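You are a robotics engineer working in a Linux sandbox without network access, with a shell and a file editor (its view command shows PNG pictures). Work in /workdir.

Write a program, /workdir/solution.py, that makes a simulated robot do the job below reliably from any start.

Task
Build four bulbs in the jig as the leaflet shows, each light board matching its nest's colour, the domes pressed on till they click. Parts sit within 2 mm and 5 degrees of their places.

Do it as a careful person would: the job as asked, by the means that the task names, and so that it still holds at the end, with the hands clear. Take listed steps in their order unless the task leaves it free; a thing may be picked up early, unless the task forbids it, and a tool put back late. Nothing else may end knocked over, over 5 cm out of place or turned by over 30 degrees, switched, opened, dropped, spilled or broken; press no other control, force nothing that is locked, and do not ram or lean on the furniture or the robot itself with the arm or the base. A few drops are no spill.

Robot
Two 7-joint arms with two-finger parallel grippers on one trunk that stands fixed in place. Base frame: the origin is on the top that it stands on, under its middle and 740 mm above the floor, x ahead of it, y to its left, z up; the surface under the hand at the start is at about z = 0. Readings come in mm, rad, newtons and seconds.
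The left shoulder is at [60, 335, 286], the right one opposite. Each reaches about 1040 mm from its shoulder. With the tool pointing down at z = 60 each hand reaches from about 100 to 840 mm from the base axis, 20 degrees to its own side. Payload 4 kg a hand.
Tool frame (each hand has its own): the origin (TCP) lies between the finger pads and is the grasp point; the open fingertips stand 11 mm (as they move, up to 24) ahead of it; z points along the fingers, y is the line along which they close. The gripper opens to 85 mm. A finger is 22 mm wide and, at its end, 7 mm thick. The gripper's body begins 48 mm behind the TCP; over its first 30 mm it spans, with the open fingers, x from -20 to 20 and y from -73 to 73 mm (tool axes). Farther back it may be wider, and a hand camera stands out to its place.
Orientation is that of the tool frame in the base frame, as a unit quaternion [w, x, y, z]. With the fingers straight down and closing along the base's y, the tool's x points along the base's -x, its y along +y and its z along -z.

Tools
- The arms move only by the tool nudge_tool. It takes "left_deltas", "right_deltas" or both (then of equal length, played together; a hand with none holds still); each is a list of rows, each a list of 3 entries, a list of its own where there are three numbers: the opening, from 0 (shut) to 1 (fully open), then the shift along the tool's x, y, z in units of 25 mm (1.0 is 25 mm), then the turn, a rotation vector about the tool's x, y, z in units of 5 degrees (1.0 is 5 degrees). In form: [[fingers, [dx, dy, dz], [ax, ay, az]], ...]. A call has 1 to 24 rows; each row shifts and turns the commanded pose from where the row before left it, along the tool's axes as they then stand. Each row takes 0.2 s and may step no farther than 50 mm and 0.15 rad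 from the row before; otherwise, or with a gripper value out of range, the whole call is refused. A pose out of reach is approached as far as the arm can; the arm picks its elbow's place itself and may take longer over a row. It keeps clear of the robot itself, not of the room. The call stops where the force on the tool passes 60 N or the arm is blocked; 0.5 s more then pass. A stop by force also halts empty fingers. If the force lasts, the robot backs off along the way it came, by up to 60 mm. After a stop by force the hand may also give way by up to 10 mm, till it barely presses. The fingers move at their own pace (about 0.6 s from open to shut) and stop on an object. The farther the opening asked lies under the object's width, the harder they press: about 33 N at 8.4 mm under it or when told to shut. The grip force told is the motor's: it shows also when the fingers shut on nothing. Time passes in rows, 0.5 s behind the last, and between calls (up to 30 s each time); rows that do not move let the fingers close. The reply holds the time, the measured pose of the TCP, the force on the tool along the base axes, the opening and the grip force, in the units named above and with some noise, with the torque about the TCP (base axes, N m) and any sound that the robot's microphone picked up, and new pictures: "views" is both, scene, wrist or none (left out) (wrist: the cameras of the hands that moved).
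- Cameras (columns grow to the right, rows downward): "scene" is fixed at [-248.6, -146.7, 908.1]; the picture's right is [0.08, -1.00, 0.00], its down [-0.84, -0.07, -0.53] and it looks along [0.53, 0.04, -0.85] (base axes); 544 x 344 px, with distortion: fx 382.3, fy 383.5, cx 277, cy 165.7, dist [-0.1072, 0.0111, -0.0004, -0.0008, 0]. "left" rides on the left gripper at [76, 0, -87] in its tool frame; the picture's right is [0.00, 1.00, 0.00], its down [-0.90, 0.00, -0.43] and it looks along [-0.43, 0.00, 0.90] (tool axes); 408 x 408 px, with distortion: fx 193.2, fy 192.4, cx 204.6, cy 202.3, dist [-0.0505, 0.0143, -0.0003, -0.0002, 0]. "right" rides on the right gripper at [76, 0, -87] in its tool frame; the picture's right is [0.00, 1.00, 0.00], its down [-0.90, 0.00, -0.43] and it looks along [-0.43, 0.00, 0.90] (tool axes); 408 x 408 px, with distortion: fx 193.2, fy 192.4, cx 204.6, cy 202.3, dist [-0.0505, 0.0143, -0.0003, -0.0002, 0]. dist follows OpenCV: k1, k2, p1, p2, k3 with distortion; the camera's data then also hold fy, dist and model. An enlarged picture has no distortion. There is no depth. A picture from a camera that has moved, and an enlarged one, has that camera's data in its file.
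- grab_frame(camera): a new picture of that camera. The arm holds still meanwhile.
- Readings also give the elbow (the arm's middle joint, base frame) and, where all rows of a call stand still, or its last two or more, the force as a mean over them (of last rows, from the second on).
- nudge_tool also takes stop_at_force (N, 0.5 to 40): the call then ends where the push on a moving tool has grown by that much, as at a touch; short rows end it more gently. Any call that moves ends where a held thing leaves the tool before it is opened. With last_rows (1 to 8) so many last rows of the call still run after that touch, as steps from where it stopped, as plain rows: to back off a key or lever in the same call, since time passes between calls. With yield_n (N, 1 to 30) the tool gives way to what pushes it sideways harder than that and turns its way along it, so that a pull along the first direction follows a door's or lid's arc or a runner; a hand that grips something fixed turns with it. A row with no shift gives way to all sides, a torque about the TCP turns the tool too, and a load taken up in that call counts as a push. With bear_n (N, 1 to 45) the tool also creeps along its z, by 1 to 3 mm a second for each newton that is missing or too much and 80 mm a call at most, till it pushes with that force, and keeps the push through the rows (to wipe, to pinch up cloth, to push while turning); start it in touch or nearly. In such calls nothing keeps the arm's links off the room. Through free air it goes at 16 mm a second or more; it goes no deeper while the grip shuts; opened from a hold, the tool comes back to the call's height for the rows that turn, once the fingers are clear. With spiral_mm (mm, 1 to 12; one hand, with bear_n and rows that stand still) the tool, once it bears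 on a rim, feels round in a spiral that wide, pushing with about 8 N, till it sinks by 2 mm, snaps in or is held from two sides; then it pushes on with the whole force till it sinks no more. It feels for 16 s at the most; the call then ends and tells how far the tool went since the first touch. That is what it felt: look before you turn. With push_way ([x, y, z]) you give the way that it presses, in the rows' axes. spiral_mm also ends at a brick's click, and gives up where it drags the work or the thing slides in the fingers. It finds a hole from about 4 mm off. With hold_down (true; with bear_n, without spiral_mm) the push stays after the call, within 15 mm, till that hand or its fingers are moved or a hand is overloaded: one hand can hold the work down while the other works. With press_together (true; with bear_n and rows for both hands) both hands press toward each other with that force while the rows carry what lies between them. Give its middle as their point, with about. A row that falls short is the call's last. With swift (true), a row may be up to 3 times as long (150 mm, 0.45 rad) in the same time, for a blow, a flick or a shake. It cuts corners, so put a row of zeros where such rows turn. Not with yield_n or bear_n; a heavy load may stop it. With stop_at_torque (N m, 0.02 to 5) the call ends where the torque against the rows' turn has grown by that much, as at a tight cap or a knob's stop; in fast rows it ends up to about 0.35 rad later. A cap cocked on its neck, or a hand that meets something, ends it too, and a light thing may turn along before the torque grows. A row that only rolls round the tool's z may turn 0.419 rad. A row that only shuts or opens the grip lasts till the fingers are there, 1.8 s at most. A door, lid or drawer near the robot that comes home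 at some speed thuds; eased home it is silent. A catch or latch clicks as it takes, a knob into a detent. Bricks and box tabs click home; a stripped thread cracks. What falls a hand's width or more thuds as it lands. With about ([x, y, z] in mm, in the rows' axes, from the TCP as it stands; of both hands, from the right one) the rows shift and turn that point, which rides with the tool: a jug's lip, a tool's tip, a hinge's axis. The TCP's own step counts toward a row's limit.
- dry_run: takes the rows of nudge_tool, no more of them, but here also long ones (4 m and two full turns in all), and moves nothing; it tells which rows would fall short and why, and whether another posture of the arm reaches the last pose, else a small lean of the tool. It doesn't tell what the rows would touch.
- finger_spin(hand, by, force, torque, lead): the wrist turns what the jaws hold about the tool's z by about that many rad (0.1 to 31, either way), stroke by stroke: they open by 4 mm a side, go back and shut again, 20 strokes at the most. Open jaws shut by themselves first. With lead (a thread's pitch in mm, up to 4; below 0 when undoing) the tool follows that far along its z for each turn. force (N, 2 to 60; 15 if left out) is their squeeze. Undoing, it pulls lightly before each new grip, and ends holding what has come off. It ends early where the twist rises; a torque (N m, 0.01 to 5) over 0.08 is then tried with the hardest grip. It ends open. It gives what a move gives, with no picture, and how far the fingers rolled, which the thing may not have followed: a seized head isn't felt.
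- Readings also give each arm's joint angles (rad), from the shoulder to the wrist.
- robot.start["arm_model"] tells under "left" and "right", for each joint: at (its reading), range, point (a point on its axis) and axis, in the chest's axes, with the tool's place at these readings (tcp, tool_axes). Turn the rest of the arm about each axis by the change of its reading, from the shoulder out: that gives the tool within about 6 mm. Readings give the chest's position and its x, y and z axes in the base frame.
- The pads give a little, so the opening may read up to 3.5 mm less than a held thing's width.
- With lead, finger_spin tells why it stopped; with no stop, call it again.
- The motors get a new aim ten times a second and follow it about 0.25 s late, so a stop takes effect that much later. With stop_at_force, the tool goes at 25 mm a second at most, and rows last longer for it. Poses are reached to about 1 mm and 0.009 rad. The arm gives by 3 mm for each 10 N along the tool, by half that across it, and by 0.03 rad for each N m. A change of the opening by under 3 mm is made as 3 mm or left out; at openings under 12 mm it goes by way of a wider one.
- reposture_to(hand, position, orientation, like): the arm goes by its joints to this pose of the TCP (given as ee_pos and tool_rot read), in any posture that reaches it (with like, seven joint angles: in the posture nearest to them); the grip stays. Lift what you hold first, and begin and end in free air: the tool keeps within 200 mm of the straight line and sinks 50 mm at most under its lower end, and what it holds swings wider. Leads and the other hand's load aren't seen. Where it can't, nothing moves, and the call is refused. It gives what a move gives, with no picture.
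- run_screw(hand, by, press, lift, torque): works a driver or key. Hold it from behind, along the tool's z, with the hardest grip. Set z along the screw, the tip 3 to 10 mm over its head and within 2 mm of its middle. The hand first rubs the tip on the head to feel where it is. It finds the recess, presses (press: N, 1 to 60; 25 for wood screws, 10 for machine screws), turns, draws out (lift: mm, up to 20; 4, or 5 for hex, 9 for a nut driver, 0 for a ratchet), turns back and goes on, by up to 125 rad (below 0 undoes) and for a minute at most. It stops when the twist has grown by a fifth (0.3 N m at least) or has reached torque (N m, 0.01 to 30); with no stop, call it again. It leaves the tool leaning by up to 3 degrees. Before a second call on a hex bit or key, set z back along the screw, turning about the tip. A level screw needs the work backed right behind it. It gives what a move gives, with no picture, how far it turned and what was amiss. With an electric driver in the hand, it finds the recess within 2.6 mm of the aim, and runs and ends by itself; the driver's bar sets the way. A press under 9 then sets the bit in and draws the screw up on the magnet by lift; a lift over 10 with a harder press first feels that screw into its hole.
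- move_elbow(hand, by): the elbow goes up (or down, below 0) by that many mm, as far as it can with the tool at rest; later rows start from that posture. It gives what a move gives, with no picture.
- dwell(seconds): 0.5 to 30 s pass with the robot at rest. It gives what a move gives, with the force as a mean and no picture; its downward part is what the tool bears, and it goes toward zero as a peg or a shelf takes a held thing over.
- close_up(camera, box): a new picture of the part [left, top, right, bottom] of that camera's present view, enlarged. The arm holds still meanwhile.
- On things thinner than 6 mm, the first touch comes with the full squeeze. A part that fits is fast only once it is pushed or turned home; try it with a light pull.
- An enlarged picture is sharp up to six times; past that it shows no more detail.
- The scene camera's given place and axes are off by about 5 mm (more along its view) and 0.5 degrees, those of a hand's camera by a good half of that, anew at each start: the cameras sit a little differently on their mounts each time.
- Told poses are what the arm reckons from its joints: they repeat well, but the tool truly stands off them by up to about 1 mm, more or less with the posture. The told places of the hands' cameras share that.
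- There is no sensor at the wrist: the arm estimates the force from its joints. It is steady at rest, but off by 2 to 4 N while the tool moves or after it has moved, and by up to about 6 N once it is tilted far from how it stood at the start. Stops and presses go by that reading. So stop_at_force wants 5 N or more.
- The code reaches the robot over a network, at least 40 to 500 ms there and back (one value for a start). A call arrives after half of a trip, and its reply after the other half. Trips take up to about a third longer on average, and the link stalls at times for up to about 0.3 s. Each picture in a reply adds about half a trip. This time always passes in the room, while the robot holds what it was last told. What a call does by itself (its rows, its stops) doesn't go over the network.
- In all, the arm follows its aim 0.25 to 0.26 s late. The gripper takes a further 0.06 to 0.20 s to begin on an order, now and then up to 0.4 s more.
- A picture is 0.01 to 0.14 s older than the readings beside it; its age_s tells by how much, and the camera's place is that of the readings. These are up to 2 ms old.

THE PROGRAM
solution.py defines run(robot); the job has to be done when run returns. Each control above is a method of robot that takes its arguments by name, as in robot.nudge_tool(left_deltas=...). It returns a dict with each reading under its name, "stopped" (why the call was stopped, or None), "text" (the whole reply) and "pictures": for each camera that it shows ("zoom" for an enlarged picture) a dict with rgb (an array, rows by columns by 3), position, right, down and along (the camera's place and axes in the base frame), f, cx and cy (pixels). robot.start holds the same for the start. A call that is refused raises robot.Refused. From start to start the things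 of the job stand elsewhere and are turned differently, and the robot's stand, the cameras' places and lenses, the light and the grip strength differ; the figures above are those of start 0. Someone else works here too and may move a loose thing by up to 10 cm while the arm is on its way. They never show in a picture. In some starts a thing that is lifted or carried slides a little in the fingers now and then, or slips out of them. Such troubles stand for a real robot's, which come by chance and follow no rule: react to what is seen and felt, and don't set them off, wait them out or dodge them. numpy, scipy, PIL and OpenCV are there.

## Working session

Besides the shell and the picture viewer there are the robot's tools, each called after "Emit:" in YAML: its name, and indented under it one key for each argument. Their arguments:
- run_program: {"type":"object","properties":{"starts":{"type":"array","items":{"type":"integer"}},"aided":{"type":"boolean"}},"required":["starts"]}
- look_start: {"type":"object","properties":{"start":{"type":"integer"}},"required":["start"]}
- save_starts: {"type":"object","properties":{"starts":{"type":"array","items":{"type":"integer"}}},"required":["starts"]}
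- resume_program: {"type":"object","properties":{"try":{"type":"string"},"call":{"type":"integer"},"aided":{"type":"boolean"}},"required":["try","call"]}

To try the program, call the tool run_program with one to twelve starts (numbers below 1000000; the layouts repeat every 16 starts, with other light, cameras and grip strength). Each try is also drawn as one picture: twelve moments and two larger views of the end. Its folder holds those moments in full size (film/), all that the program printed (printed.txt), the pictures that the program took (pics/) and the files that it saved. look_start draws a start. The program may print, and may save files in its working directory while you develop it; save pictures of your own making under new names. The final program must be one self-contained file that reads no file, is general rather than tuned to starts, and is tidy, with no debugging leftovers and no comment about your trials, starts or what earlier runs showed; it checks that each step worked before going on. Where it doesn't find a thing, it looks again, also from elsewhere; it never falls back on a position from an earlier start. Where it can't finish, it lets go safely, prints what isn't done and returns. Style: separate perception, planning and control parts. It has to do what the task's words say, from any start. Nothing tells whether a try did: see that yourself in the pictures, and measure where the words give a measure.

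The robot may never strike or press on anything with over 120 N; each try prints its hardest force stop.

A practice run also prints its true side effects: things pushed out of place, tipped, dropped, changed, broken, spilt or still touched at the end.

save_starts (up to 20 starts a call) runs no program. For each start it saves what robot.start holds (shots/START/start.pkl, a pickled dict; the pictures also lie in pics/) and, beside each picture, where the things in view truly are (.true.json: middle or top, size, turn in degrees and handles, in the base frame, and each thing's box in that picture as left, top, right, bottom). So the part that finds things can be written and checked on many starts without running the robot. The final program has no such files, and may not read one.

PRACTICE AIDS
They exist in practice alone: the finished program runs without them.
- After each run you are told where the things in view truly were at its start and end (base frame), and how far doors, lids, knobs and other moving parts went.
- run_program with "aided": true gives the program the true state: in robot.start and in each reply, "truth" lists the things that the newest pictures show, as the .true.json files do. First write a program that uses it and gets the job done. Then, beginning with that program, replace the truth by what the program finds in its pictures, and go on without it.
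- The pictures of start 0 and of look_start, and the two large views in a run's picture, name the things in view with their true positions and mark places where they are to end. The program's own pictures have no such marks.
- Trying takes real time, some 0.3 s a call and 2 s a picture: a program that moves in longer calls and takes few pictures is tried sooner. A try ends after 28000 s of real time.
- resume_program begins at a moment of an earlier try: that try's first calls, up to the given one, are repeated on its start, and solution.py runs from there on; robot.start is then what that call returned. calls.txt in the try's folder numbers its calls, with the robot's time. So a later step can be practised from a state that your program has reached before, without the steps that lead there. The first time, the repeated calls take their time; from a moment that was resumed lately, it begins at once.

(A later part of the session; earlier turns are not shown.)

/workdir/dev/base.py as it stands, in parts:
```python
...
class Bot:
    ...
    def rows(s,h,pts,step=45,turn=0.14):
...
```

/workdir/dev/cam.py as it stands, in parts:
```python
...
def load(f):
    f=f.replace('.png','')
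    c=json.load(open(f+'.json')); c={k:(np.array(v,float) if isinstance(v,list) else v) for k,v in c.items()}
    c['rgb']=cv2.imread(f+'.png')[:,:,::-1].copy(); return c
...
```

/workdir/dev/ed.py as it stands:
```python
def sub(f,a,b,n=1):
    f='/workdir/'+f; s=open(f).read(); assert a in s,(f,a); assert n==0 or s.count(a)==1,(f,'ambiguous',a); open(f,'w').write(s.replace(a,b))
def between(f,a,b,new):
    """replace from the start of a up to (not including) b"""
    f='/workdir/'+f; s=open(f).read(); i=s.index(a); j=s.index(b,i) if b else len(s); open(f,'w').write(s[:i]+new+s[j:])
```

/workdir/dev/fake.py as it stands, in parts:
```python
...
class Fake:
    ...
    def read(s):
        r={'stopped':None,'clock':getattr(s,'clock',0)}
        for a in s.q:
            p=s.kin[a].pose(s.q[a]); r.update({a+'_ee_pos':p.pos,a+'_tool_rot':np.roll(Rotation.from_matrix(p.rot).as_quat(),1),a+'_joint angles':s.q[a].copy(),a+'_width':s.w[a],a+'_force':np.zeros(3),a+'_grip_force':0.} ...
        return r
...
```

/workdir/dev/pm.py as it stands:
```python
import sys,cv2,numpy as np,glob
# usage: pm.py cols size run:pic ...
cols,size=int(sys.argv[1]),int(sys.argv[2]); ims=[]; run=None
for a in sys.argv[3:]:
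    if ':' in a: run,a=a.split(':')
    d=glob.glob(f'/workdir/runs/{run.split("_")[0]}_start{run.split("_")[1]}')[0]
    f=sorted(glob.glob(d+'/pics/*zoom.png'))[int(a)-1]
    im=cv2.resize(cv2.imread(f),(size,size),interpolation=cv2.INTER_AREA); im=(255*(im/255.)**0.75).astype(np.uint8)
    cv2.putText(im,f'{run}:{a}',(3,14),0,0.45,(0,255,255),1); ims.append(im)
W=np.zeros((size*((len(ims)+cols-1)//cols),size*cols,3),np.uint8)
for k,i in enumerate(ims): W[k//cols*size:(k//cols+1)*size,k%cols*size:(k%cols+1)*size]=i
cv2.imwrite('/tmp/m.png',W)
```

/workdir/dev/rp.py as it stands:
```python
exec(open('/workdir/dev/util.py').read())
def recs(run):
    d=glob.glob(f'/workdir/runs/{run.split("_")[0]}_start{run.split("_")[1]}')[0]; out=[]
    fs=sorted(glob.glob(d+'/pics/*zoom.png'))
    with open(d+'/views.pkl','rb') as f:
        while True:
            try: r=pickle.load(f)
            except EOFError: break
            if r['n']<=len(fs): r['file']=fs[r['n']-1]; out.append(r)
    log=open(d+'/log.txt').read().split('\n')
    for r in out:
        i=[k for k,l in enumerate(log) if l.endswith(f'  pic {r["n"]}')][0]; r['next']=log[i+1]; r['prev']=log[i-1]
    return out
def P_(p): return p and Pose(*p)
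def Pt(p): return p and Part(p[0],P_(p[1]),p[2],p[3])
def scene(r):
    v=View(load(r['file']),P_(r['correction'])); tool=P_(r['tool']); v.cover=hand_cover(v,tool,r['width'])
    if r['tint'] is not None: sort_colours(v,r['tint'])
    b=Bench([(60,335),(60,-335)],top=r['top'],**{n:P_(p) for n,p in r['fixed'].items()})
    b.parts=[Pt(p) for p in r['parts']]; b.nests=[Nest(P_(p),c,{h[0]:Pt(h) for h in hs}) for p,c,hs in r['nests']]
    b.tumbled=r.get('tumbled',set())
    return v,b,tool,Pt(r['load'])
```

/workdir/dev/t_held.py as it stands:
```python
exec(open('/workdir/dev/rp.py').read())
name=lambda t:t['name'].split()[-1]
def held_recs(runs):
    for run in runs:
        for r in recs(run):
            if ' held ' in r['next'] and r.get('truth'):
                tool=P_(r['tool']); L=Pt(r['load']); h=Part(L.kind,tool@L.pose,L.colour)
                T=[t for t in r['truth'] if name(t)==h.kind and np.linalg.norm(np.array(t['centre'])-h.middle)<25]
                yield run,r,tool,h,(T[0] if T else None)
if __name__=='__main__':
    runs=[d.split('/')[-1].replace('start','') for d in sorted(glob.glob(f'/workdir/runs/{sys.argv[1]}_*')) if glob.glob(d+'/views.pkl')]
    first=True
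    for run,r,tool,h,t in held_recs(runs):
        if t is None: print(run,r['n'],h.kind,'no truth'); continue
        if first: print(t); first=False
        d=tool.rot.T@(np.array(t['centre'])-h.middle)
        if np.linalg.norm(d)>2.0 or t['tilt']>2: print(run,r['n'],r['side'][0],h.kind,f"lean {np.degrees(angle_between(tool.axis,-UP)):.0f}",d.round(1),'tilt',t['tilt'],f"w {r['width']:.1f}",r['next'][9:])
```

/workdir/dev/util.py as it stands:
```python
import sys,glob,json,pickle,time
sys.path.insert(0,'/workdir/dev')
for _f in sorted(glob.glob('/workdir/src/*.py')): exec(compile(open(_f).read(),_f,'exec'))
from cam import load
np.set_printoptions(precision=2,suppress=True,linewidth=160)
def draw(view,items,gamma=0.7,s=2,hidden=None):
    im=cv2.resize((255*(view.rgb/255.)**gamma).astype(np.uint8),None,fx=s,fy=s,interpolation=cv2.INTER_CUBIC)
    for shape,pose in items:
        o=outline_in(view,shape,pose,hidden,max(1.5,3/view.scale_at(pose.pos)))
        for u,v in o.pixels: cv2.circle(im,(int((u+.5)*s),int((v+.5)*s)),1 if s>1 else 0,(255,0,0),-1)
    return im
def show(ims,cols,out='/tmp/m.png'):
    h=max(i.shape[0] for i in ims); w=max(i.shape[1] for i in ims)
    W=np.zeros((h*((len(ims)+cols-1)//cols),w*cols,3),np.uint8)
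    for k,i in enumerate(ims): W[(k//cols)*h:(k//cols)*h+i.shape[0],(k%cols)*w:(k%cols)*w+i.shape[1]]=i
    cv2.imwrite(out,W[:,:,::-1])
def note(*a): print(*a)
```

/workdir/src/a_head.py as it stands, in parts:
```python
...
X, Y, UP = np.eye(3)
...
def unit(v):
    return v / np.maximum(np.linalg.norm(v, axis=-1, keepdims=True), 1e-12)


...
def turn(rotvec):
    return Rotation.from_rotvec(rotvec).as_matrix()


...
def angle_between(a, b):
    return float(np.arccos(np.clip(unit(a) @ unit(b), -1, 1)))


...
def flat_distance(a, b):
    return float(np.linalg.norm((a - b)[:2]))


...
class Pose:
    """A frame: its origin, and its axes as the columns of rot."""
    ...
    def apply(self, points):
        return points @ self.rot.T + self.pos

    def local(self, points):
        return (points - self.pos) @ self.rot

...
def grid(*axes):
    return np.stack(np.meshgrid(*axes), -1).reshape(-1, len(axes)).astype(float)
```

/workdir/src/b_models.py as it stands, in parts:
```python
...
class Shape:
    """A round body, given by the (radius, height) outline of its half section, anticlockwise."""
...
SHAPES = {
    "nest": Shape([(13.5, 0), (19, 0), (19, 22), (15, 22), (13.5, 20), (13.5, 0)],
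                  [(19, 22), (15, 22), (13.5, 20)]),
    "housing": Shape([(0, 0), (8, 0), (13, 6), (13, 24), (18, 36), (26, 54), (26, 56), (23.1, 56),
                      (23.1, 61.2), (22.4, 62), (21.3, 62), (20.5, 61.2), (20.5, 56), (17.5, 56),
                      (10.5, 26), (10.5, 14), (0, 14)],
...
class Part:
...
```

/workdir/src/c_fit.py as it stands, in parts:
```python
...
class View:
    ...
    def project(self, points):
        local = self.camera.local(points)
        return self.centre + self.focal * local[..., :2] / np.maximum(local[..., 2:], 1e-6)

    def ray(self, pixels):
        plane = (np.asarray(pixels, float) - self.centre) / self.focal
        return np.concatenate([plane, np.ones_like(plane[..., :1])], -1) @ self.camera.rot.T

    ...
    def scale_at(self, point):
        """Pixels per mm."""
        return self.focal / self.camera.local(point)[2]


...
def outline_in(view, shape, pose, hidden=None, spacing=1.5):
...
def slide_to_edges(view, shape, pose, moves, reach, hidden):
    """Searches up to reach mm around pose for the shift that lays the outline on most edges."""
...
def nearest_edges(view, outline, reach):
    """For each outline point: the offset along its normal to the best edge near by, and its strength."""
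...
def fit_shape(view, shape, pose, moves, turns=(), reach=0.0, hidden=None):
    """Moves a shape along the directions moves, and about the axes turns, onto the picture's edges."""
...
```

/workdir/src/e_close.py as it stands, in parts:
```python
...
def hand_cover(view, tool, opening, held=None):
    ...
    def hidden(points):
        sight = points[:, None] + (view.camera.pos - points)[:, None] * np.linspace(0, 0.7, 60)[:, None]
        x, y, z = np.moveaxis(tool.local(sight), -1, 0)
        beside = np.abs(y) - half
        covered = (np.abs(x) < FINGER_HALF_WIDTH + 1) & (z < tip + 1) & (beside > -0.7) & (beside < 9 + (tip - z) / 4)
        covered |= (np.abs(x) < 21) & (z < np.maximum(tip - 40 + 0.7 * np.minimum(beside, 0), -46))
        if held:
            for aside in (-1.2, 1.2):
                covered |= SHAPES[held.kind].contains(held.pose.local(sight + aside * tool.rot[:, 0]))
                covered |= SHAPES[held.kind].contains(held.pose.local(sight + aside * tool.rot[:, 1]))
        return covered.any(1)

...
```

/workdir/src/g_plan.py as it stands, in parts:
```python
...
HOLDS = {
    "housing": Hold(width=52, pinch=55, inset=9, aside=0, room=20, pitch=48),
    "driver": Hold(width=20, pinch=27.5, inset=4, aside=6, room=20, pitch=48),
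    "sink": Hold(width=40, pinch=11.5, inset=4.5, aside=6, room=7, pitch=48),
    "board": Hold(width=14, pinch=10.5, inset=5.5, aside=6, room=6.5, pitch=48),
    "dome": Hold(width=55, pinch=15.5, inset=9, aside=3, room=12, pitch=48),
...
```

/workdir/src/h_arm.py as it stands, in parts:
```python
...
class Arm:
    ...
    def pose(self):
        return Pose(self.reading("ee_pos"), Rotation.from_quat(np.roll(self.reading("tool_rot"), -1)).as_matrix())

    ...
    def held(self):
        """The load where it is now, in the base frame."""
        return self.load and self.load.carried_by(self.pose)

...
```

```bash
cd /workdir && sed -n '/pic 21$/,/pic 24$/p;/pic 46$/,/pic 49$/p' runs/018_start41/log.txt | cut -c1-170; echo; sed -n '/pic 51$/,/pic 54$/p' runs/018_start66/log.txt | cut -c1-170; cat > /tmp/t.py <<'EOF'
exec(open('/workdir/dev/rp.py').read())
for run,ns,k in(('018_41',(21,22,23,24),'housing'),('018_41',(46,47,48,49,50,51,52,53,54),'sink'),('018_66',(51,52,53,54),'board'),('018_41',(30,),'driver')):
    R={r['n']:r for r in recs(run)}
    for n in ns:
        r=R[n]; tool=P_(r['tool'])
        print(run,n,tool.pos.round(1),[(t['centre'],t['tilt'],t['yaw']) for t in r['truth'] if t['name'].endswith(k) and flat_distance(np.array(t['centre']),tool.pos)<(60 if n<49 or k!='sink' else 300)])
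EOF
OMP_NUM_THREADS=1 python3 /tmp/t.py; python3 dev/pm.py 4 380 018_41:22 23 47 48 018_66:52 53 54 018_41:30
```

```text
166   pic 21
166   seen [-0.3 -0.8 -0. ] score 0.58
174   grasped width 50.0 force 25 lag [-0.3 -0.4  0.5]
187   pic 22
187   held [ 3.4  2.5 -3.7] tilt 0.0 sup 0.24; [ 3.1  2.4 -2.5] tilt 0.7 sup 0.54;
187   seat [ 0.4 -1.4  0. ] sup 0.89 n 195
190   down touched True end [ 0.4  3.3 12.7] F [-0.3  0.9 -3.2]
192   pic 23
192   held [-0.1 -0.2  0.1] tilt 0.0 sup 0.38; [ 0.1 -0.3 -0.4] tilt 1.5 sup 0.62;
192   seat [ 0.2 -1.3  0. ] sup 0.86 n 208
196   down touched False end [0.5 2.6 0.4] F [-1.6  4.1  3.5]
199   pic 24
432   pic 46
432   seen [-0.9 -0.8 -0. ] score 0.50
439   grasped width 39.6 force 32 lag [-0.1  0.5 -0.3]
445   pic 47
445   held [-3.2  0.6  0.7] tilt 0.0 sup 0.44; [-3.6  0.4  1.4] tilt -0.2 sup 0.46;
445   seat [-1.  -0.7  0. ] sup 0.61 n 300
448   down touched False end [ 0.8 -0.6 -0. ] F [ 0.1 -0.1  3.6]
450   pic 48
450   placed [ 4.7 -2.2  0. ] tilt [0. 0.] sup 0.33; [ 5.4 -2.3  0.7] tilt [0.4 2.9] sup 0.37;
450 sink [ 514.7 -165.6    7. ] tilt 0 right 0 cost 0.5 lean 0 slant 0
455   pic 49

527   pic 51
527   seen [ 0.8 -0.5  0. ] score 0.70
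535   grasped width 13.7 force 31 lag [-0.1  0.   0.7]
542   pic 52
542   held [ 2.5 -0.6  0. ] tilt 0.0 sup 0.41; [-1.  -0.2  5.1] tilt -1.1 sup 0.67;
542   seat [-0.4  0.2  0. ] sup 0.52 n 232
545   down touched True end [ 0.8 -0.5  3.5] F [-0.1  0.1 -0.9]
547   pic 53
547   held [-1.4  0.9 -0. ] tilt 0.0 sup 0.46; [-4.1  0.8  4.5] tilt -5.4 sup 0.58;
547   seat [-0.4  0.2  0. ] sup 0.52 n 249
550   down touched False end [1.2 0.9 2.8] F [-0.7  0.9  8.3]
553   pic 54
018_41 21 [422.3 -45.7 139.7] [([393.0, -46.0, 18.0], 75, -137.0)]
018_41 22 [ 492.  -218.5  108.7] [([495.0, -228.0, 76.0], 1, 120.0)]
018_41 23 [ 490.8 -220.2  109.8] [([494.0, -229.0, 78.0], 2, 120.0)]
018_41 24 [ 489.7 -222.4  122.4] [([494.0, -228.0, 41.0], 0, 120.0)]
018_41 46 [ 255.6 -401.8  123.1] [([255.0, -403.0, 7.0], 0, -112.0)]
018_41 47 [ 381.  -113.7  114.9] [([381.0, -114.0, 97.0], 0, -109.0)]
018_41 48 [ 383.1 -114.   134.8] [([382.0, -114.0, 75.0], 22, -107.0)]
018_41 49 [ 514.5 -165.5  140.9] [([382.0, -114.0, 75.0], 22, -107.0), ([514.0, -164.0, 7.0], 0, -48.0), ([494.0, -228.0, 73.0], 0, -141.0), ([438.0, -171.0, 73.0], 0, -132.0)]
018_41 50 [324.  -57.5 114.4] [([382.0, -114.0, 75.0], 22, -107.0), ([324.0, -58.0, 92.0], 0, -48.0), ([494.0, -228.0, 73.0], 0, -141.0), ([438.0, -171.0, 73.0], 0, -132.0)]
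018_41 51 [324.7 -57.8 133.1] [([382.0, -114.0, 75.0], 22, -107.0), ([324.0, -58.0, 73.0], 0, -48.0), ([494.0, -228.0, 73.0], 0, -141.0), ([438.0, -171.0, 73.0], 0, -132.0)]
018_41 52 [ 478.2 -578.8  122.5] []
018_41 53 [ 380.6 -113.9  123.1] [([382.0, -114.0, 75.0], 22, -107.0), ([324.0, -58.0, 73.0], 0, -48.0), ([494.0, -228.0, 73.0], 0, -141.0), ([438.0, -171.0, 73.0], 0, -132.0)]
018_41 54 [ 379.1 -113.9  144.7] [([380.0, -114.0, 73.0], 0, -106.0), ([324.0, -58.0, 73.0], 0, -48.0), ([494.0, -228.0, 73.0], 0, -141.0), ([438.0, -171.0, 73.0], 0, -132.0)]
018_66 51 [ 393.3 -346.1  141.2] [([394.0, -347.0, 7.0], 0, -96.0)]
018_66 52 [ 379.5 -114.4  123.4] [([380.0, -114.0, 98.0], 0, -49.0)]
018_66 53 [ 381.9 -116.9  123.4] [([382.0, -116.0, 98.0], 4, -49.0)]
018_66 54 [ 381.3 -115.5  143.5] [([380.0, -114.0, 84.0], 0, -50.0)]
018_41 30 [324.2 -57.1 127.9] [([323.0, -57.0, 44.0], 0, -95.0)]
```

View /tmp/m.png

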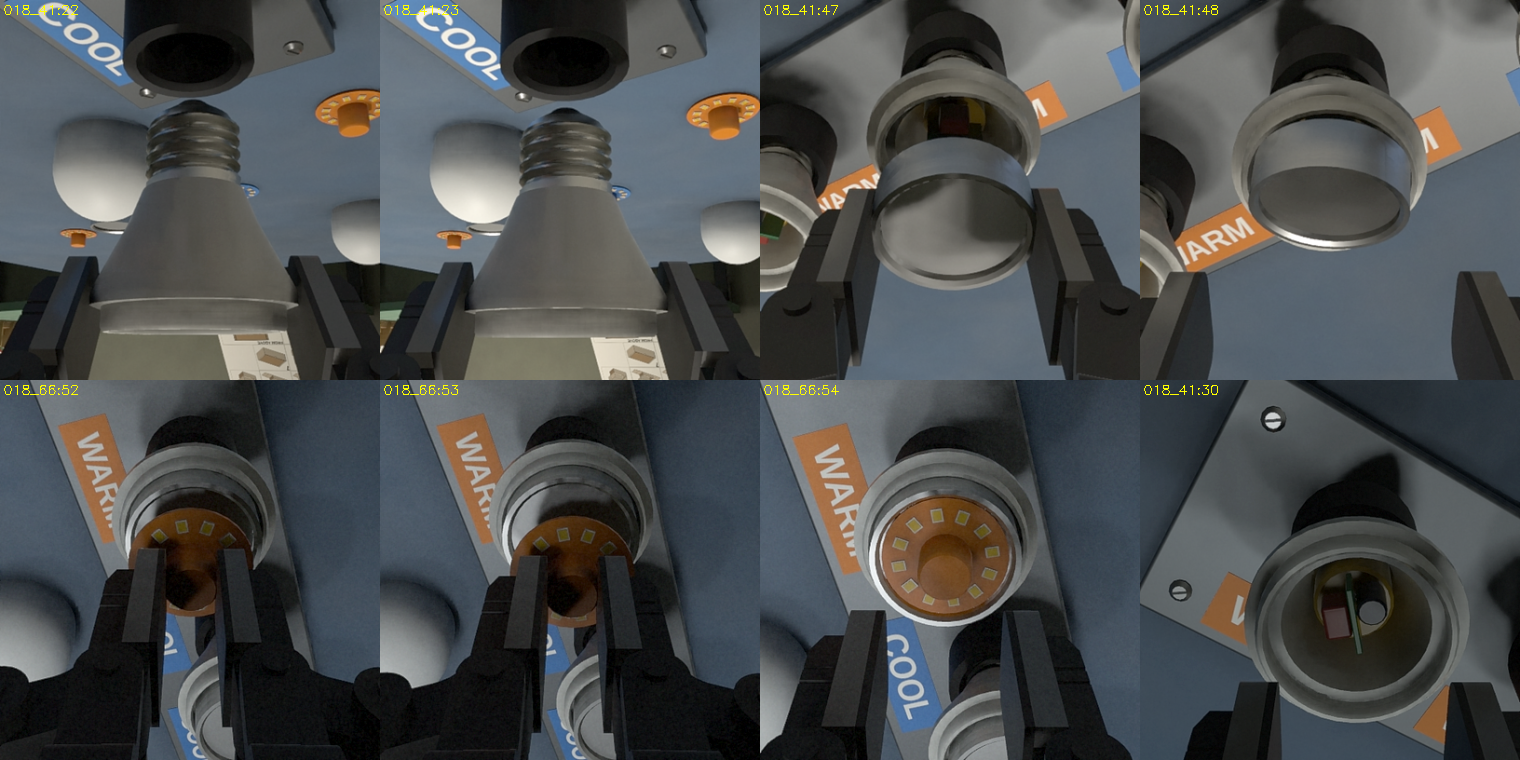

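```bash
cd /workdir && cat > dev/t_held2.py <<'EOF'
exec(open('/workdir/dev/t_held.py').read().split("if __name__")[0])
import multiprocessing as mp
def grasp_up(R,r):
    prev=[x for x in R if x['n']<r['n'] and ' seen ' in x['next']][-1]
    return P_(prev['tool']).rot.T@UP
def one(run):
    out=[]; R=recs(run)
    for r in R:
        if ' held ' not in r['next']: continue
        if ' held ' in R[r['n']-2]['next']: continue
        v,b,tool,L=scene(r); h=Part(L.kind,tool@L.pose,L.colour); shape=SHAPES[h.kind]
        T=[t for t in r.get('truth') or [] if name(t)==h.kind and np.linalg.norm(np.array(t['centre'])-h.middle)<25]
        up=tool.rot@grasp_up(R,r); y=tool.rot[:,1]; x=unit(np.cross(y,up))
        A=fit_shape(v,shape,h.pose,(x,y),reach=3,hidden=v.cover)
        sight=unit(h.middle-v.camera.pos); across=np.array([unit(np.cross(y,sight)),y]); trials=[]
        pinch=h.pose.apply(HOLDS[h.kind].pinch*UP)
        for d in (-6,-3,0,3,6):
            for t in (-12,-6,0,6,12):
                rot=turn(np.radians(t)*y); p=Pose(pinch+rot@(h.pose.pos-pinch)+d*sight,rot@h.pose.rot)
                trials.append(slide_to_edges(v,shape,p,across,7.,v.cover))
        trials.sort(key=lambda e:-e[1])
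        B=max([fit_shape(v,shape,p,tool.rot.T,[y],hidden=v.cover) for p in [A.pose]+[p for p,_ in trials[:3]]],key=lambda f:f.support)
        f=lambda F:[*(tool.rot.T@(Part(h.kind,F.pose).middle-h.middle)),np.degrees(np.cross(h.pose.axis,F.pose.axis)@y),F.support]
        out.append((run,r['n'],r['side'],h.kind,np.degrees(angle_between(tool.axis,-UP)),f(A),f(B),(Part(h.kind,B.pose).middle-Part(h.kind,A.pose).middle)@sight,tool.rot.T@(np.array(T[0]['centre'])-h.middle) if T else None))
    return out
if __name__=='__main__':
    runs=[d.split('/')[-1].replace('start','') for a in sys.argv[1:] for d in sorted(glob.glob(f'/workdir/runs/{a}_*')) if glob.glob(d+'/views.pkl')]
    with mp.Pool(2) as Q: D=sum(Q.map(one,runs),[])
    pickle.dump(D,open('/tmp/held.pkl','wb'))
    for k in HOLDS:
        d=[x for x in D if x[3]==k]; A=np.array([x[5] for x in d]); B=np.array([x[6] for x in d]); dep=np.array([x[7] for x in d])
        print(k,len(d),'A',np.median(A,0),A.std(0),'\n     B',np.median(B,0),B.std(0),'depth',np.percentile(dep,[5,25,50,75,95]))
        for x in d:
            if np.hypot(x[5][0]+.5,x[5][2])>2 or x[6][4]-x[5][4]>0.25 or x[5][4]<0.35: print('    ',x[0],x[1],x[2][0],f'{x[4]:.0f}',np.array(x[5]).round(2),np.array(x[6]).round(2),x[8] if x[8] is None else x[8].round(1))
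EOF
time OMP_NUM_THREADS=1 python3 dev/t_held2.py 015 018
```

```text
housing 63 A [-0.68  0.46 -0.    0.    0.53] [1.34 0.67 0.5  0.   0.12] 
     B [-1.17  0.46  0.03  0.02  0.6 ] [1.3  0.63 1.69 1.15 0.09] depth [-1.15 -0.37  0.03  0.37  4.49]
     015_32 19 r 0 [-3.25 -0.13  0.01  0.    0.4 ] [-2.3  -0.19 -0.88  0.56  0.51] None
     015_32 26 r 48 [-0.2   3.49 -0.09  0.    0.18] [-3.98  4.02  6.45 -6.12  0.27] None
     015_33 18 r 0 [-2.81  1.12 -0.    0.    0.49] [-2.6   1.12 -0.15  0.23  0.51] None
     015_33 21 r 24 [-2.36  0.55  1.04  0.    0.55] [-1.76  0.68  0.25 -0.07  0.6 ] None
     015_33 25 r 36 [-0.55 -1.   -0.41  0.    0.28] [-4.81 -0.74  3.    5.62  0.37] None
     015_36 23 r 0 [-3.09 -0.21 -0.    0.    0.4 ] [-2.58 -0.2  -0.7  -0.09  0.51] None
     015_37 19 r 0 [-2.96  0.46 -0.    0.    0.58] [-2.97  0.46  0.02  0.    0.58] None
     015_40 19 r 12 [-2.48  0.64  0.53  0.    0.72] [-2.45  0.64  0.39 -0.14  0.74] None
     015_40 25 r 12 [-3.11  0.64  0.66  0.    0.68] [-3.3   0.65  0.84 -0.14  0.7 ] None
     015_41 22 r 48 [1.57 0.   0.73 0.   0.23] [-1.35  0.56  4.05  1.34  0.63] None
     015_43 19 l 36 [ 4.7  -0.04 -3.53  0.    0.24] [-0.    0.07  2.6  -1.01  0.88] None
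     015_43 22 r 24 [-1.51 -0.63  0.67  0.    0.41] [-2.71 -0.36  2.06  0.11  0.71] None
     015_45 19 r 0 [-1.58  1.25  0.    0.    0.23] [ 2.41  0.17 -5.9  -0.04  0.58] None
     015_45 22 r 0 [-2.81  2.17  0.01  0.    0.24] [ 2.12  0.59 -6.32 -0.45  0.61] None
driver 58 A [-0.71  0.14  0.    0.    0.48] [0.73 0.5  0.27 0.   0.08] 
     B [-0.6   0.13 -0.34 -0.5   0.63] [1.59 0.48 3.01 2.04 0.06] depth [-6.05 -2.22 -0.46  1.51  5.36]
     015_32 40 r 12 [-1.68  0.03  0.35  0.    0.34] [-3.35 -0.04  6.16  0.39  0.57] None
     015_37 28 r 12 [-2.56  0.23  0.54  0.    0.38] [-2.14  0.14 -3.77 -8.08  0.61] None
     015_37 34 r 0 [-0.73 -0.12 -0.    0.    0.37] [ 0.25 -0.13 -2.03 -1.59  0.63] None
     015_40 31 r 12 [-2.11  0.57  0.45  0.    0.37] [-4.05  0.97  6.79  0.37  0.64] None
     018_41 35 r 0 [-0.76  0.23 -0.    0.    0.5 ] [ 0.36  0.24 -1.74 -1.54  0.76] [-0.8  0.1 -0.4]
     018_64 32 l 0 [-0.34 -0.36 -0.    0.    0.34] [ 3.65  0.43 -8.47 -0.43  0.55] [-0.9  0.3 -1. ]
     018_69 36 r 24 [-2.22  0.33  0.98  0.    0.31] [-1.66  0.25  0.56 -2.95  0.44] [-1.  -0.2 -0.6]
     018_71 31 l 0 [-0.5  -0.37  0.    0.    0.46] [-0.95 -0.36  1.42 -0.95  0.72] [-0.3 -0.4 -0.4]
     018_78 32 r 0 [-1.77  1.12 -0.    0.    0.36] [-1.13  1.31  1.4  -0.9   0.69] [ 1.5  0.4 -0.5]
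sink 55 A [-0.4   0.16 -0.    0.    0.74] [0.68 0.37 0.09 0.   0.08] 
     B [-0.47  0.17  0.07 -0.5   0.8 ] [0.59 0.37 0.75 0.3  0.06] depth [-1.02 -0.15  0.1   0.55  0.83]
     018_41 47 r 12 [-3.2   0.59  0.67  0.    0.44] [-1.24  0.29 -3.53 -0.92  0.69] [-1.   0.3 -4.3]
board 52 A [ 0.03 -0.01  0.    0.    0.51] [0.68 0.59 0.03 0.   0.08] 
     B [-1.53  0.04  2.28 -0.64  0.66] [1.55 0.49 2.31 5.34 0.07] depth [-3.95  2.29  2.66  3.03  3.8 ]
     015_36 64 r 12 [ 0.38 -0.34 -0.08  0.    0.33] [-2.51  0.17  3.96  2.39  0.57] None
     015_40 58 r 0 [ 0.21  0.18 -0.    0.    0.44] [-1.34  0.03  2.89 -0.62  0.71] None
     018_41 62 r 0 [-0.49  0.09  0.    0.    0.42] [  3.29  -0.11  -6.34 -22.28   0.68] [0.6 0.3 0.5]
     018_66 52 r 0 [ 2.47 -0.58  0.01  0.    0.41] [-0.87 -0.21  5.12 -1.15  0.67] [0.1 0.6 2.4]
dome 52 A [-0.3   0.3   0.    0.    0.58] [0.56 0.72 0.07 0.   0.06] 
     B [-1.6   0.04  4.85 -3.08  0.76] [1.26 0.51 2.35 1.83 0.09] depth [-1.05  2.73  4.75  5.27  6.27]
     015_37 58 r 12 [0.2  1.34 0.04 0.   0.55] [-1.66  0.56  2.02  0.62  0.85] None
     015_37 61 r 12 [-1.14  0.67  0.24  0.    0.57] [-2.29  0.11  3.35 -1.69  0.84] None
     015_41 79 r 0 [-0.14  0.35  0.    0.    0.6 ] [-1.28 -0.24  5.22 -4.55  0.85] None
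     015_43 66 r 0 [-0.74  0.32 -0.    0.    0.61] [-1.91 -0.25  4.63 -3.36  0.88] None
     015_43 69 r 12 [-0.93 -0.13 -0.2   0.    0.56] [-2.49 -0.35  3.25  0.68  0.94] None
     015_43 75 r 12 [-0.7   0.21  0.15  0.    0.59] [-2.34 -0.54  4.88 -2.    0.86] None
     015_45 67 r 12 [ 0.76 -0.69  0.16  0.    0.59] [-1.6   0.04  4.52 -0.27  0.9 ] None
     015_45 73 r 0 [-1.13  0.12  0.    0.    0.46] [-1.72  0.11  4.07 -1.76  0.84] None
     018_32 68 r 0 [-0.25  0.33 -0.    0.    0.59] [-1.59 -0.14  4.23 -2.27  0.86] None
     018_41 71 r 0 [-0.1  -0.39  0.    0.    0.46] [-0.44 -0.29  4.82 -2.17  0.88] None
     018_64 76 r 0 [-0.65 -0.08  0.    0.    0.54] [-2.23  0.49  5.74 -3.47  0.88] None
     018_69 66 r 0 [-0.18  0.55 -0.    0.    0.41] [-1.33  0.26  4.69 -3.06  0.83] None
     018_69 69 r 0 [-0.63 -0.15  0.    0.    0.55] [-0.21 -0.14  3.3  -4.92  0.86] [2.1 0.3 0.1]
     018_78 74 r 0 [-0.82  0.2   0.    0.    0.54] [-2.63  0.85  4.92 -2.33  0.81] None
real	0m33.458s
user	1m3.652s
sys	0m0.601s
```

```bash
cd /workdir && cat > /tmp/t.py <<'EOF'
exec(open('/workdir/dev/rp.py').read())
ims=[]; seen={}
for run,n in (('018_32',68),('018_41',71),('015_43',69),('015_40',58),('018_41',62),('018_66',52),('018_41',35),('018_64',32)):
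    r=[x for x in recs(run) if x['n']==n][0]; v,b,tool,L=scene(r); h=Part(L.kind,tool@L.pose)
    A=fit_shape(v,SHAPES[h.kind],h.pose,(X,Y),reach=3,hidden=v.cover)
    ims.append(draw(v,[(SHAPES[h.kind],A.pose)],s=1,hidden=v.cover))
    for t in r.get('truth') or []: seen[t['name']]=t['size']
print(seen)
show(ims,4)
EOF
OMP_NUM_THREADS=1 python3 /tmp/t.py; grep -h -o '"name": "bulb dome"[^}]*' -r shots/*/pics/*.true.json | head -3; python3 -c "
import json,glob
for f in glob.glob('/workdir/shots/*/pics/*true.json'):
    d=json.load(open(f)); d=d if isinstance(d,list) else d.get('things',d)
    for t in d:
        if 'dome' in str(t): print(t); raise SystemExit
"
```

```text
{'bulb housing': [52.0, 52.0, 62.0], 'lamp driver': [20.0, 20.0, 40.0], 'heat sink': [40.0, 40.0, 14.0], 'orange light board': [34.0, 34.0, 13.0], 'blue light board': [34.0, 34.0, 13.0]}
"name": "bulb dome", "centre": [600.0, -465.0, 22.0], "size": [55.0, 55.0, 45.0], "yaw": -154.0, "tilt": 0, "foot_top_z": [0.0, 45.0], "box": [-5, 230, 15, 253]
"name": "bulb dome", "centre": [600.0, -465.0, 22.0], "size": [55.0, 55.0, 45.0], "yaw": -154.0, "tilt": 0, "foot_top_z": [0.0, 45.0], "box": [170, 178, 199, 209]
"name": "bulb dome", "centre": [600.0, -465.0, 22.0], "size": [55.0, 55.0, 45.0], "yaw": -154.0, "tilt": 0, "foot_top_z": [0.0, 45.0], "box": [315, 209, 326, 221]
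{'name': 'bulb dome', 'centre': [356.0, -274.0, 22.0], 'size': [55.0, 55.0, 45.0], 'yaw': -176.0, 'tilt': 0, 'foot_top_z': [0.0, 45.0], 'box': [240, 168, 260, 188]}
```

View /tmp/m.png

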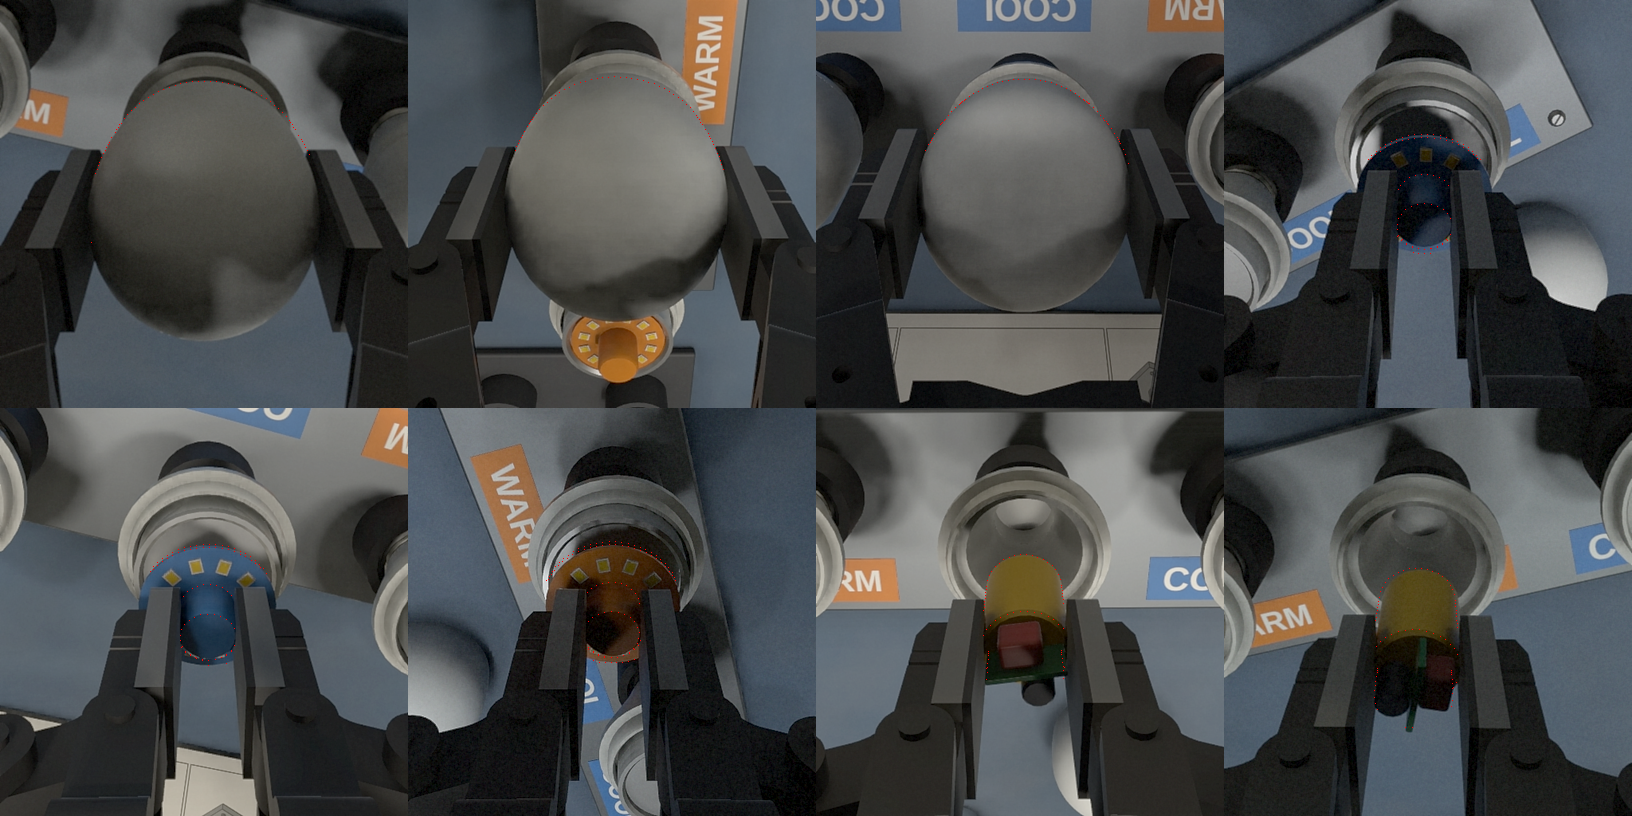

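```bash
cd /workdir && cat > /tmp/t.py <<'EOF'
exec(open('/workdir/dev/rp.py').read())
ims=[]
for run,n in (('015_43',69),('018_41',47),('018_41',62),('018_41',35),('018_41',48),('018_41',19),('018_41',21),('018_66',51)):
    r=[x for x in recs(run) if x['n']==n][0]; v,b,tool,L=scene(r)
    px=grid(np.arange(0,408,4),np.arange(0,408,4)); ray=v.ray(px); ax=tool.axis
    pts=v.camera.pos+ray*((tool.pos+45*ax-v.camera.pos)@ax/(ray@ax))[:,None]
    m=cv2.resize(v.cover(pts).reshape(102,102).astype(np.uint8),(408,408),interpolation=cv2.INTER_NEAREST)
    im=(255*(v.rgb/255.)**0.6).astype(np.uint8); im[cv2.morphologyEx(m,cv2.MORPH_GRADIENT,np.ones((2,2)))>0]=(255,0,0); ims.append(im)
    if n==69:
        c=tool.local(v.camera.pos); d=tool.rot.T@v.ray([204,388]); print([(x,(c+d*(x-c[0])/d[0]).round(1)) for x in (14,20)])
show(ims,4)
EOF
OMP_NUM_THREADS=1 python3 /tmp/t.py
```

```text
[(14, array([ 14. ,  -1. , -52.6])), (20, array([ 20. ,  -1. , -56.4]))]
```

View /tmp/m.png

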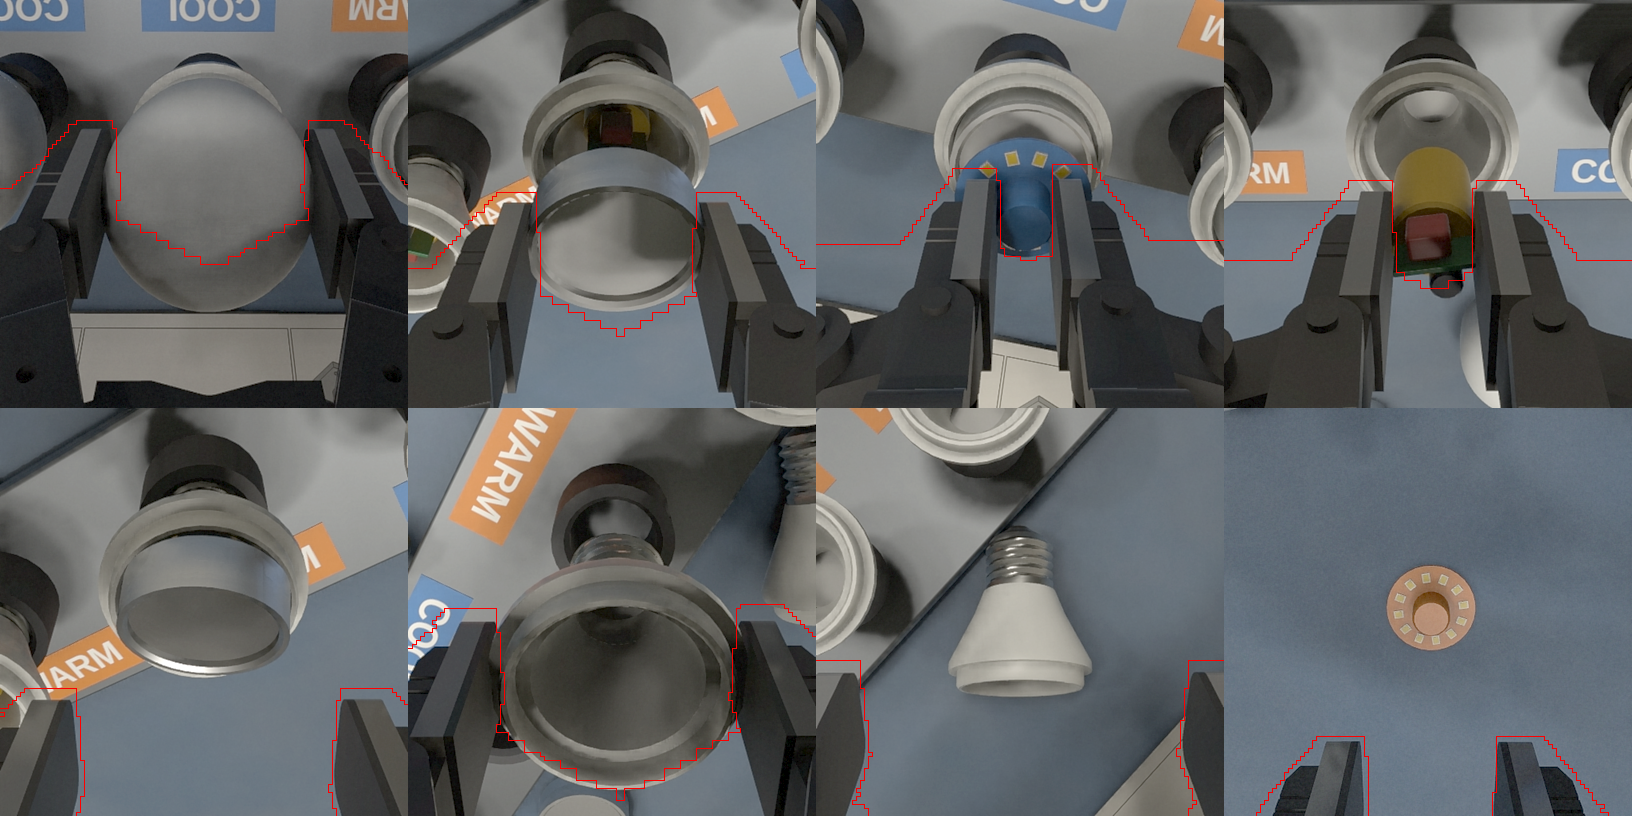

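```bash
cd /workdir && python3 - <<'EOF'
exec(open('dev/ed.py').read())
sub('src/e_close.py',"(z < np.maximum(tip - 40 + 0.7 * np.minimum(beside, 0), -46))","(z < np.maximum(tip - 42 + 10 * np.minimum(beside, 0), -52))")
EOF
cat > dev/t_shape.py <<'EOF'
exec(open('/workdir/dev/rp.py').read())
import multiprocessing as mp
kind=sys.argv[1]
runs=[d.split('/')[-1].replace('start','') for a in('015','018') for d in sorted(glob.glob(f'/workdir/runs/{a}_*')) if glob.glob(d+'/views.pkl')]
D=[]
for run in runs:
    R=recs(run); c={'held':0,'placed':0}
    for r in R:
        w=r['next'].split()
        if len(w)>1 and w[1]=='held' and r['load'][0]==kind and c['held']<2:
            v,b,tool,L=scene(r); p=tool@L.pose
            if angle_between(tool.axis,-UP)<0.45: D.append(('held',v,p)); c['held']+=1
        if len(w)>1 and w[1]=='placed' and c['placed']<1 and R[r['n']-2]['load'] and R[r['n']-2]['load'][0]==kind:
            v,b,tool,L=scene(r); p=min([n.holds[kind].pose for n in b.nests if kind in n.holds],key=lambda p:flat_distance(p.pos,tool.pos)); D.append(('placed',v,p)); c['placed']+=1
for i,(w,v,p) in enumerate(D):
    v.masks={}; v.brightness=None; D[i]=(w,v,fit_shape(v,SHAPES[kind],p,(X,Y),reach=3,hidden=v.cover).pose)
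def dome(a):
    r0,r6,R,zc,top=a; arc=np.radians(np.arange(0,91,7.5))
    return Shape([(0,0),(r0,0),(r6,zc/2)]+list(zip(R*np.cos(arc),zc+(top-zc)*np.sin(arc))))
def board(a):
    R,t,r,h,c=a; return Shape([(0,0),(R,0),(R,t),(r,t),(r,h-c),(r-c,h),(0,h)],[(R,t),(r-c,h),(r,t)])
def driver(a):
    c,r,h,r2=a; return Shape([(0,0),(r-c,0),(r,c),(r,h),(r2,h+.7),(r2,39),(0,39)],[(r,h)])
def sink(a):
    R,h,r1,r2,f=a; return Shape([(0,0),(R,0),(R,h),(r1,h),(r2,h-1.4),(r2,f),(0,f)],[(R,h),(r1,h),(r2,f)])
make,a={'dome':(dome,[26,27,27.5,16,44.5]),'board':(board,[17,1.6,7,13.4,.7]),'driver':(driver,[1,10,29.3,8]),'sink':(sink,[20,14,18.5,17.5,11])}[kind]
def score(a):
    s=make(a); return np.mean([fit_shape(v,s,p,(X,Y),hidden=v.cover).support for w,v,p in D])
a=np.array(a,float); best=score(a); print(len(D),'start',best,np.mean([fit_shape(v,SHAPES[kind],p,(X,Y),hidden=v.cover).support for w,v,p in D]))
with mp.Pool(2) as Q:
    for step in (.6,.3,.3,.15):
        for i in range(len(a)):
            for _ in range(4):
                T=[a+s*step*np.eye(len(a))[i] for s in(-1,1)]; T=[t for t in T if t.min()>0.05]; S=Q.map(score,T)
                if max(S)>best+.002: best=max(S); a=T[int(np.argmax(S))]
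                else: break
        print(step,a,best,flush=True)
EOF
for k in dome board; do time OMP_NUM_THREADS=1 python3 dev/t_shape.py $k; done 2>&1 | grep -v '^$\|user\|sys'
```

```text
41 start 0.5380987824770267 0.5820643368225203
0.6 [26.6 27.  27.5 16.6 44.5] 0.6023346918961957
0.3 [26.6 27.3 27.5 16.6 44.5] 0.610112648770664
0.3 [26.6 27.3 27.5 16.6 44.5] 0.610112648770664
0.15 [26.6 27.3 27.5 16.6 44.5] 0.610112648770664
real	0m13.266s
41 start 0.541099548049026 0.5459815200964641
0.6 [17.   1.6  7.  12.8  0.7] 0.590770778483446
0.3 [16.7  1.6  7.  12.8  0.7] 0.6234671169823375
0.3 [16.7  1.6  7.  12.8  0.7] 0.6234671169823375
0.15 [16.85  1.3   6.85 12.8   0.7 ] 0.6746012167109646
real	0m13.803s
```

```bash
cd /workdir && cat > /tmp/t.py <<'EOF'
import sys; sys.argv=['x','dome']
exec(open('/workdir/dev/t_shape.py').read().split("make,a=")[0])
s=dome([26.6,27.3,27.5,16.6,44.5]); ims=[]; rows={'held':[],'placed':[]}
for w,v,p in D:
    f=fit_shape(v,s,p,(X,Y),hidden=v.cover); o=outline_in(v,s,f.pose,v.cover,1.0); off,st=nearest_edges(v,o,8)
    c=v.project(f.pose.apply(17*UP)); sg=np.sign(((o.pixels-c)*o.normals).sum(1)); z=f.pose.local(o.points)[:,2]
    rows[w]+=list(zip(z[st>.3],(off*sg/v.scale_at(p.pos))[st>.3]))
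    if len(ims)<4 and len(rows['held'])>600: ims.append(draw(v,[(s,f.pose)],hidden=v.cover)[60:760,60:760])
for w in rows:
    a=np.array(rows[w]); print(w,[(k,round(float(np.median(a[m,1])),2),round(float(np.std(a[m,1])),2),int(m.sum())) for k in (-1,1,4,8,12,16,20,25,30,35,40) if (m:=(a[:,0]>=k)&(a[:,0]<k+(2 if k<0 else 4))).any()])
show(ims[:2],2)
EOF
OMP_NUM_THREADS=1 python3 /tmp/t.py
```

```text
held [(-1, 0.01, 0.56, 1502), (1, -0.3, 0.44, 196), (4, -0.27, 0.45, 203), (8, -0.06, 0.43, 284), (12, 0.02, 0.36, 114), (16, -0.02, 0.33, 151), (20, -0.32, 0.57, 37), (25, -0.23, 0.59, 335), (30, -0.15, 0.49, 859), (35, 0.06, 0.44, 912)]
placed [(-1, 0.46, 0.52, 750), (1, -0.11, 0.23, 110), (4, -0.07, 0.23, 110), (8, -0.04, 0.27, 226), (12, 0.01, 0.12, 81), (16, 0.03, 0.21, 250), (20, 0.05, 0.24, 494), (25, 0.04, 0.22, 355), (30, -0.02, 0.11, 586)]
```

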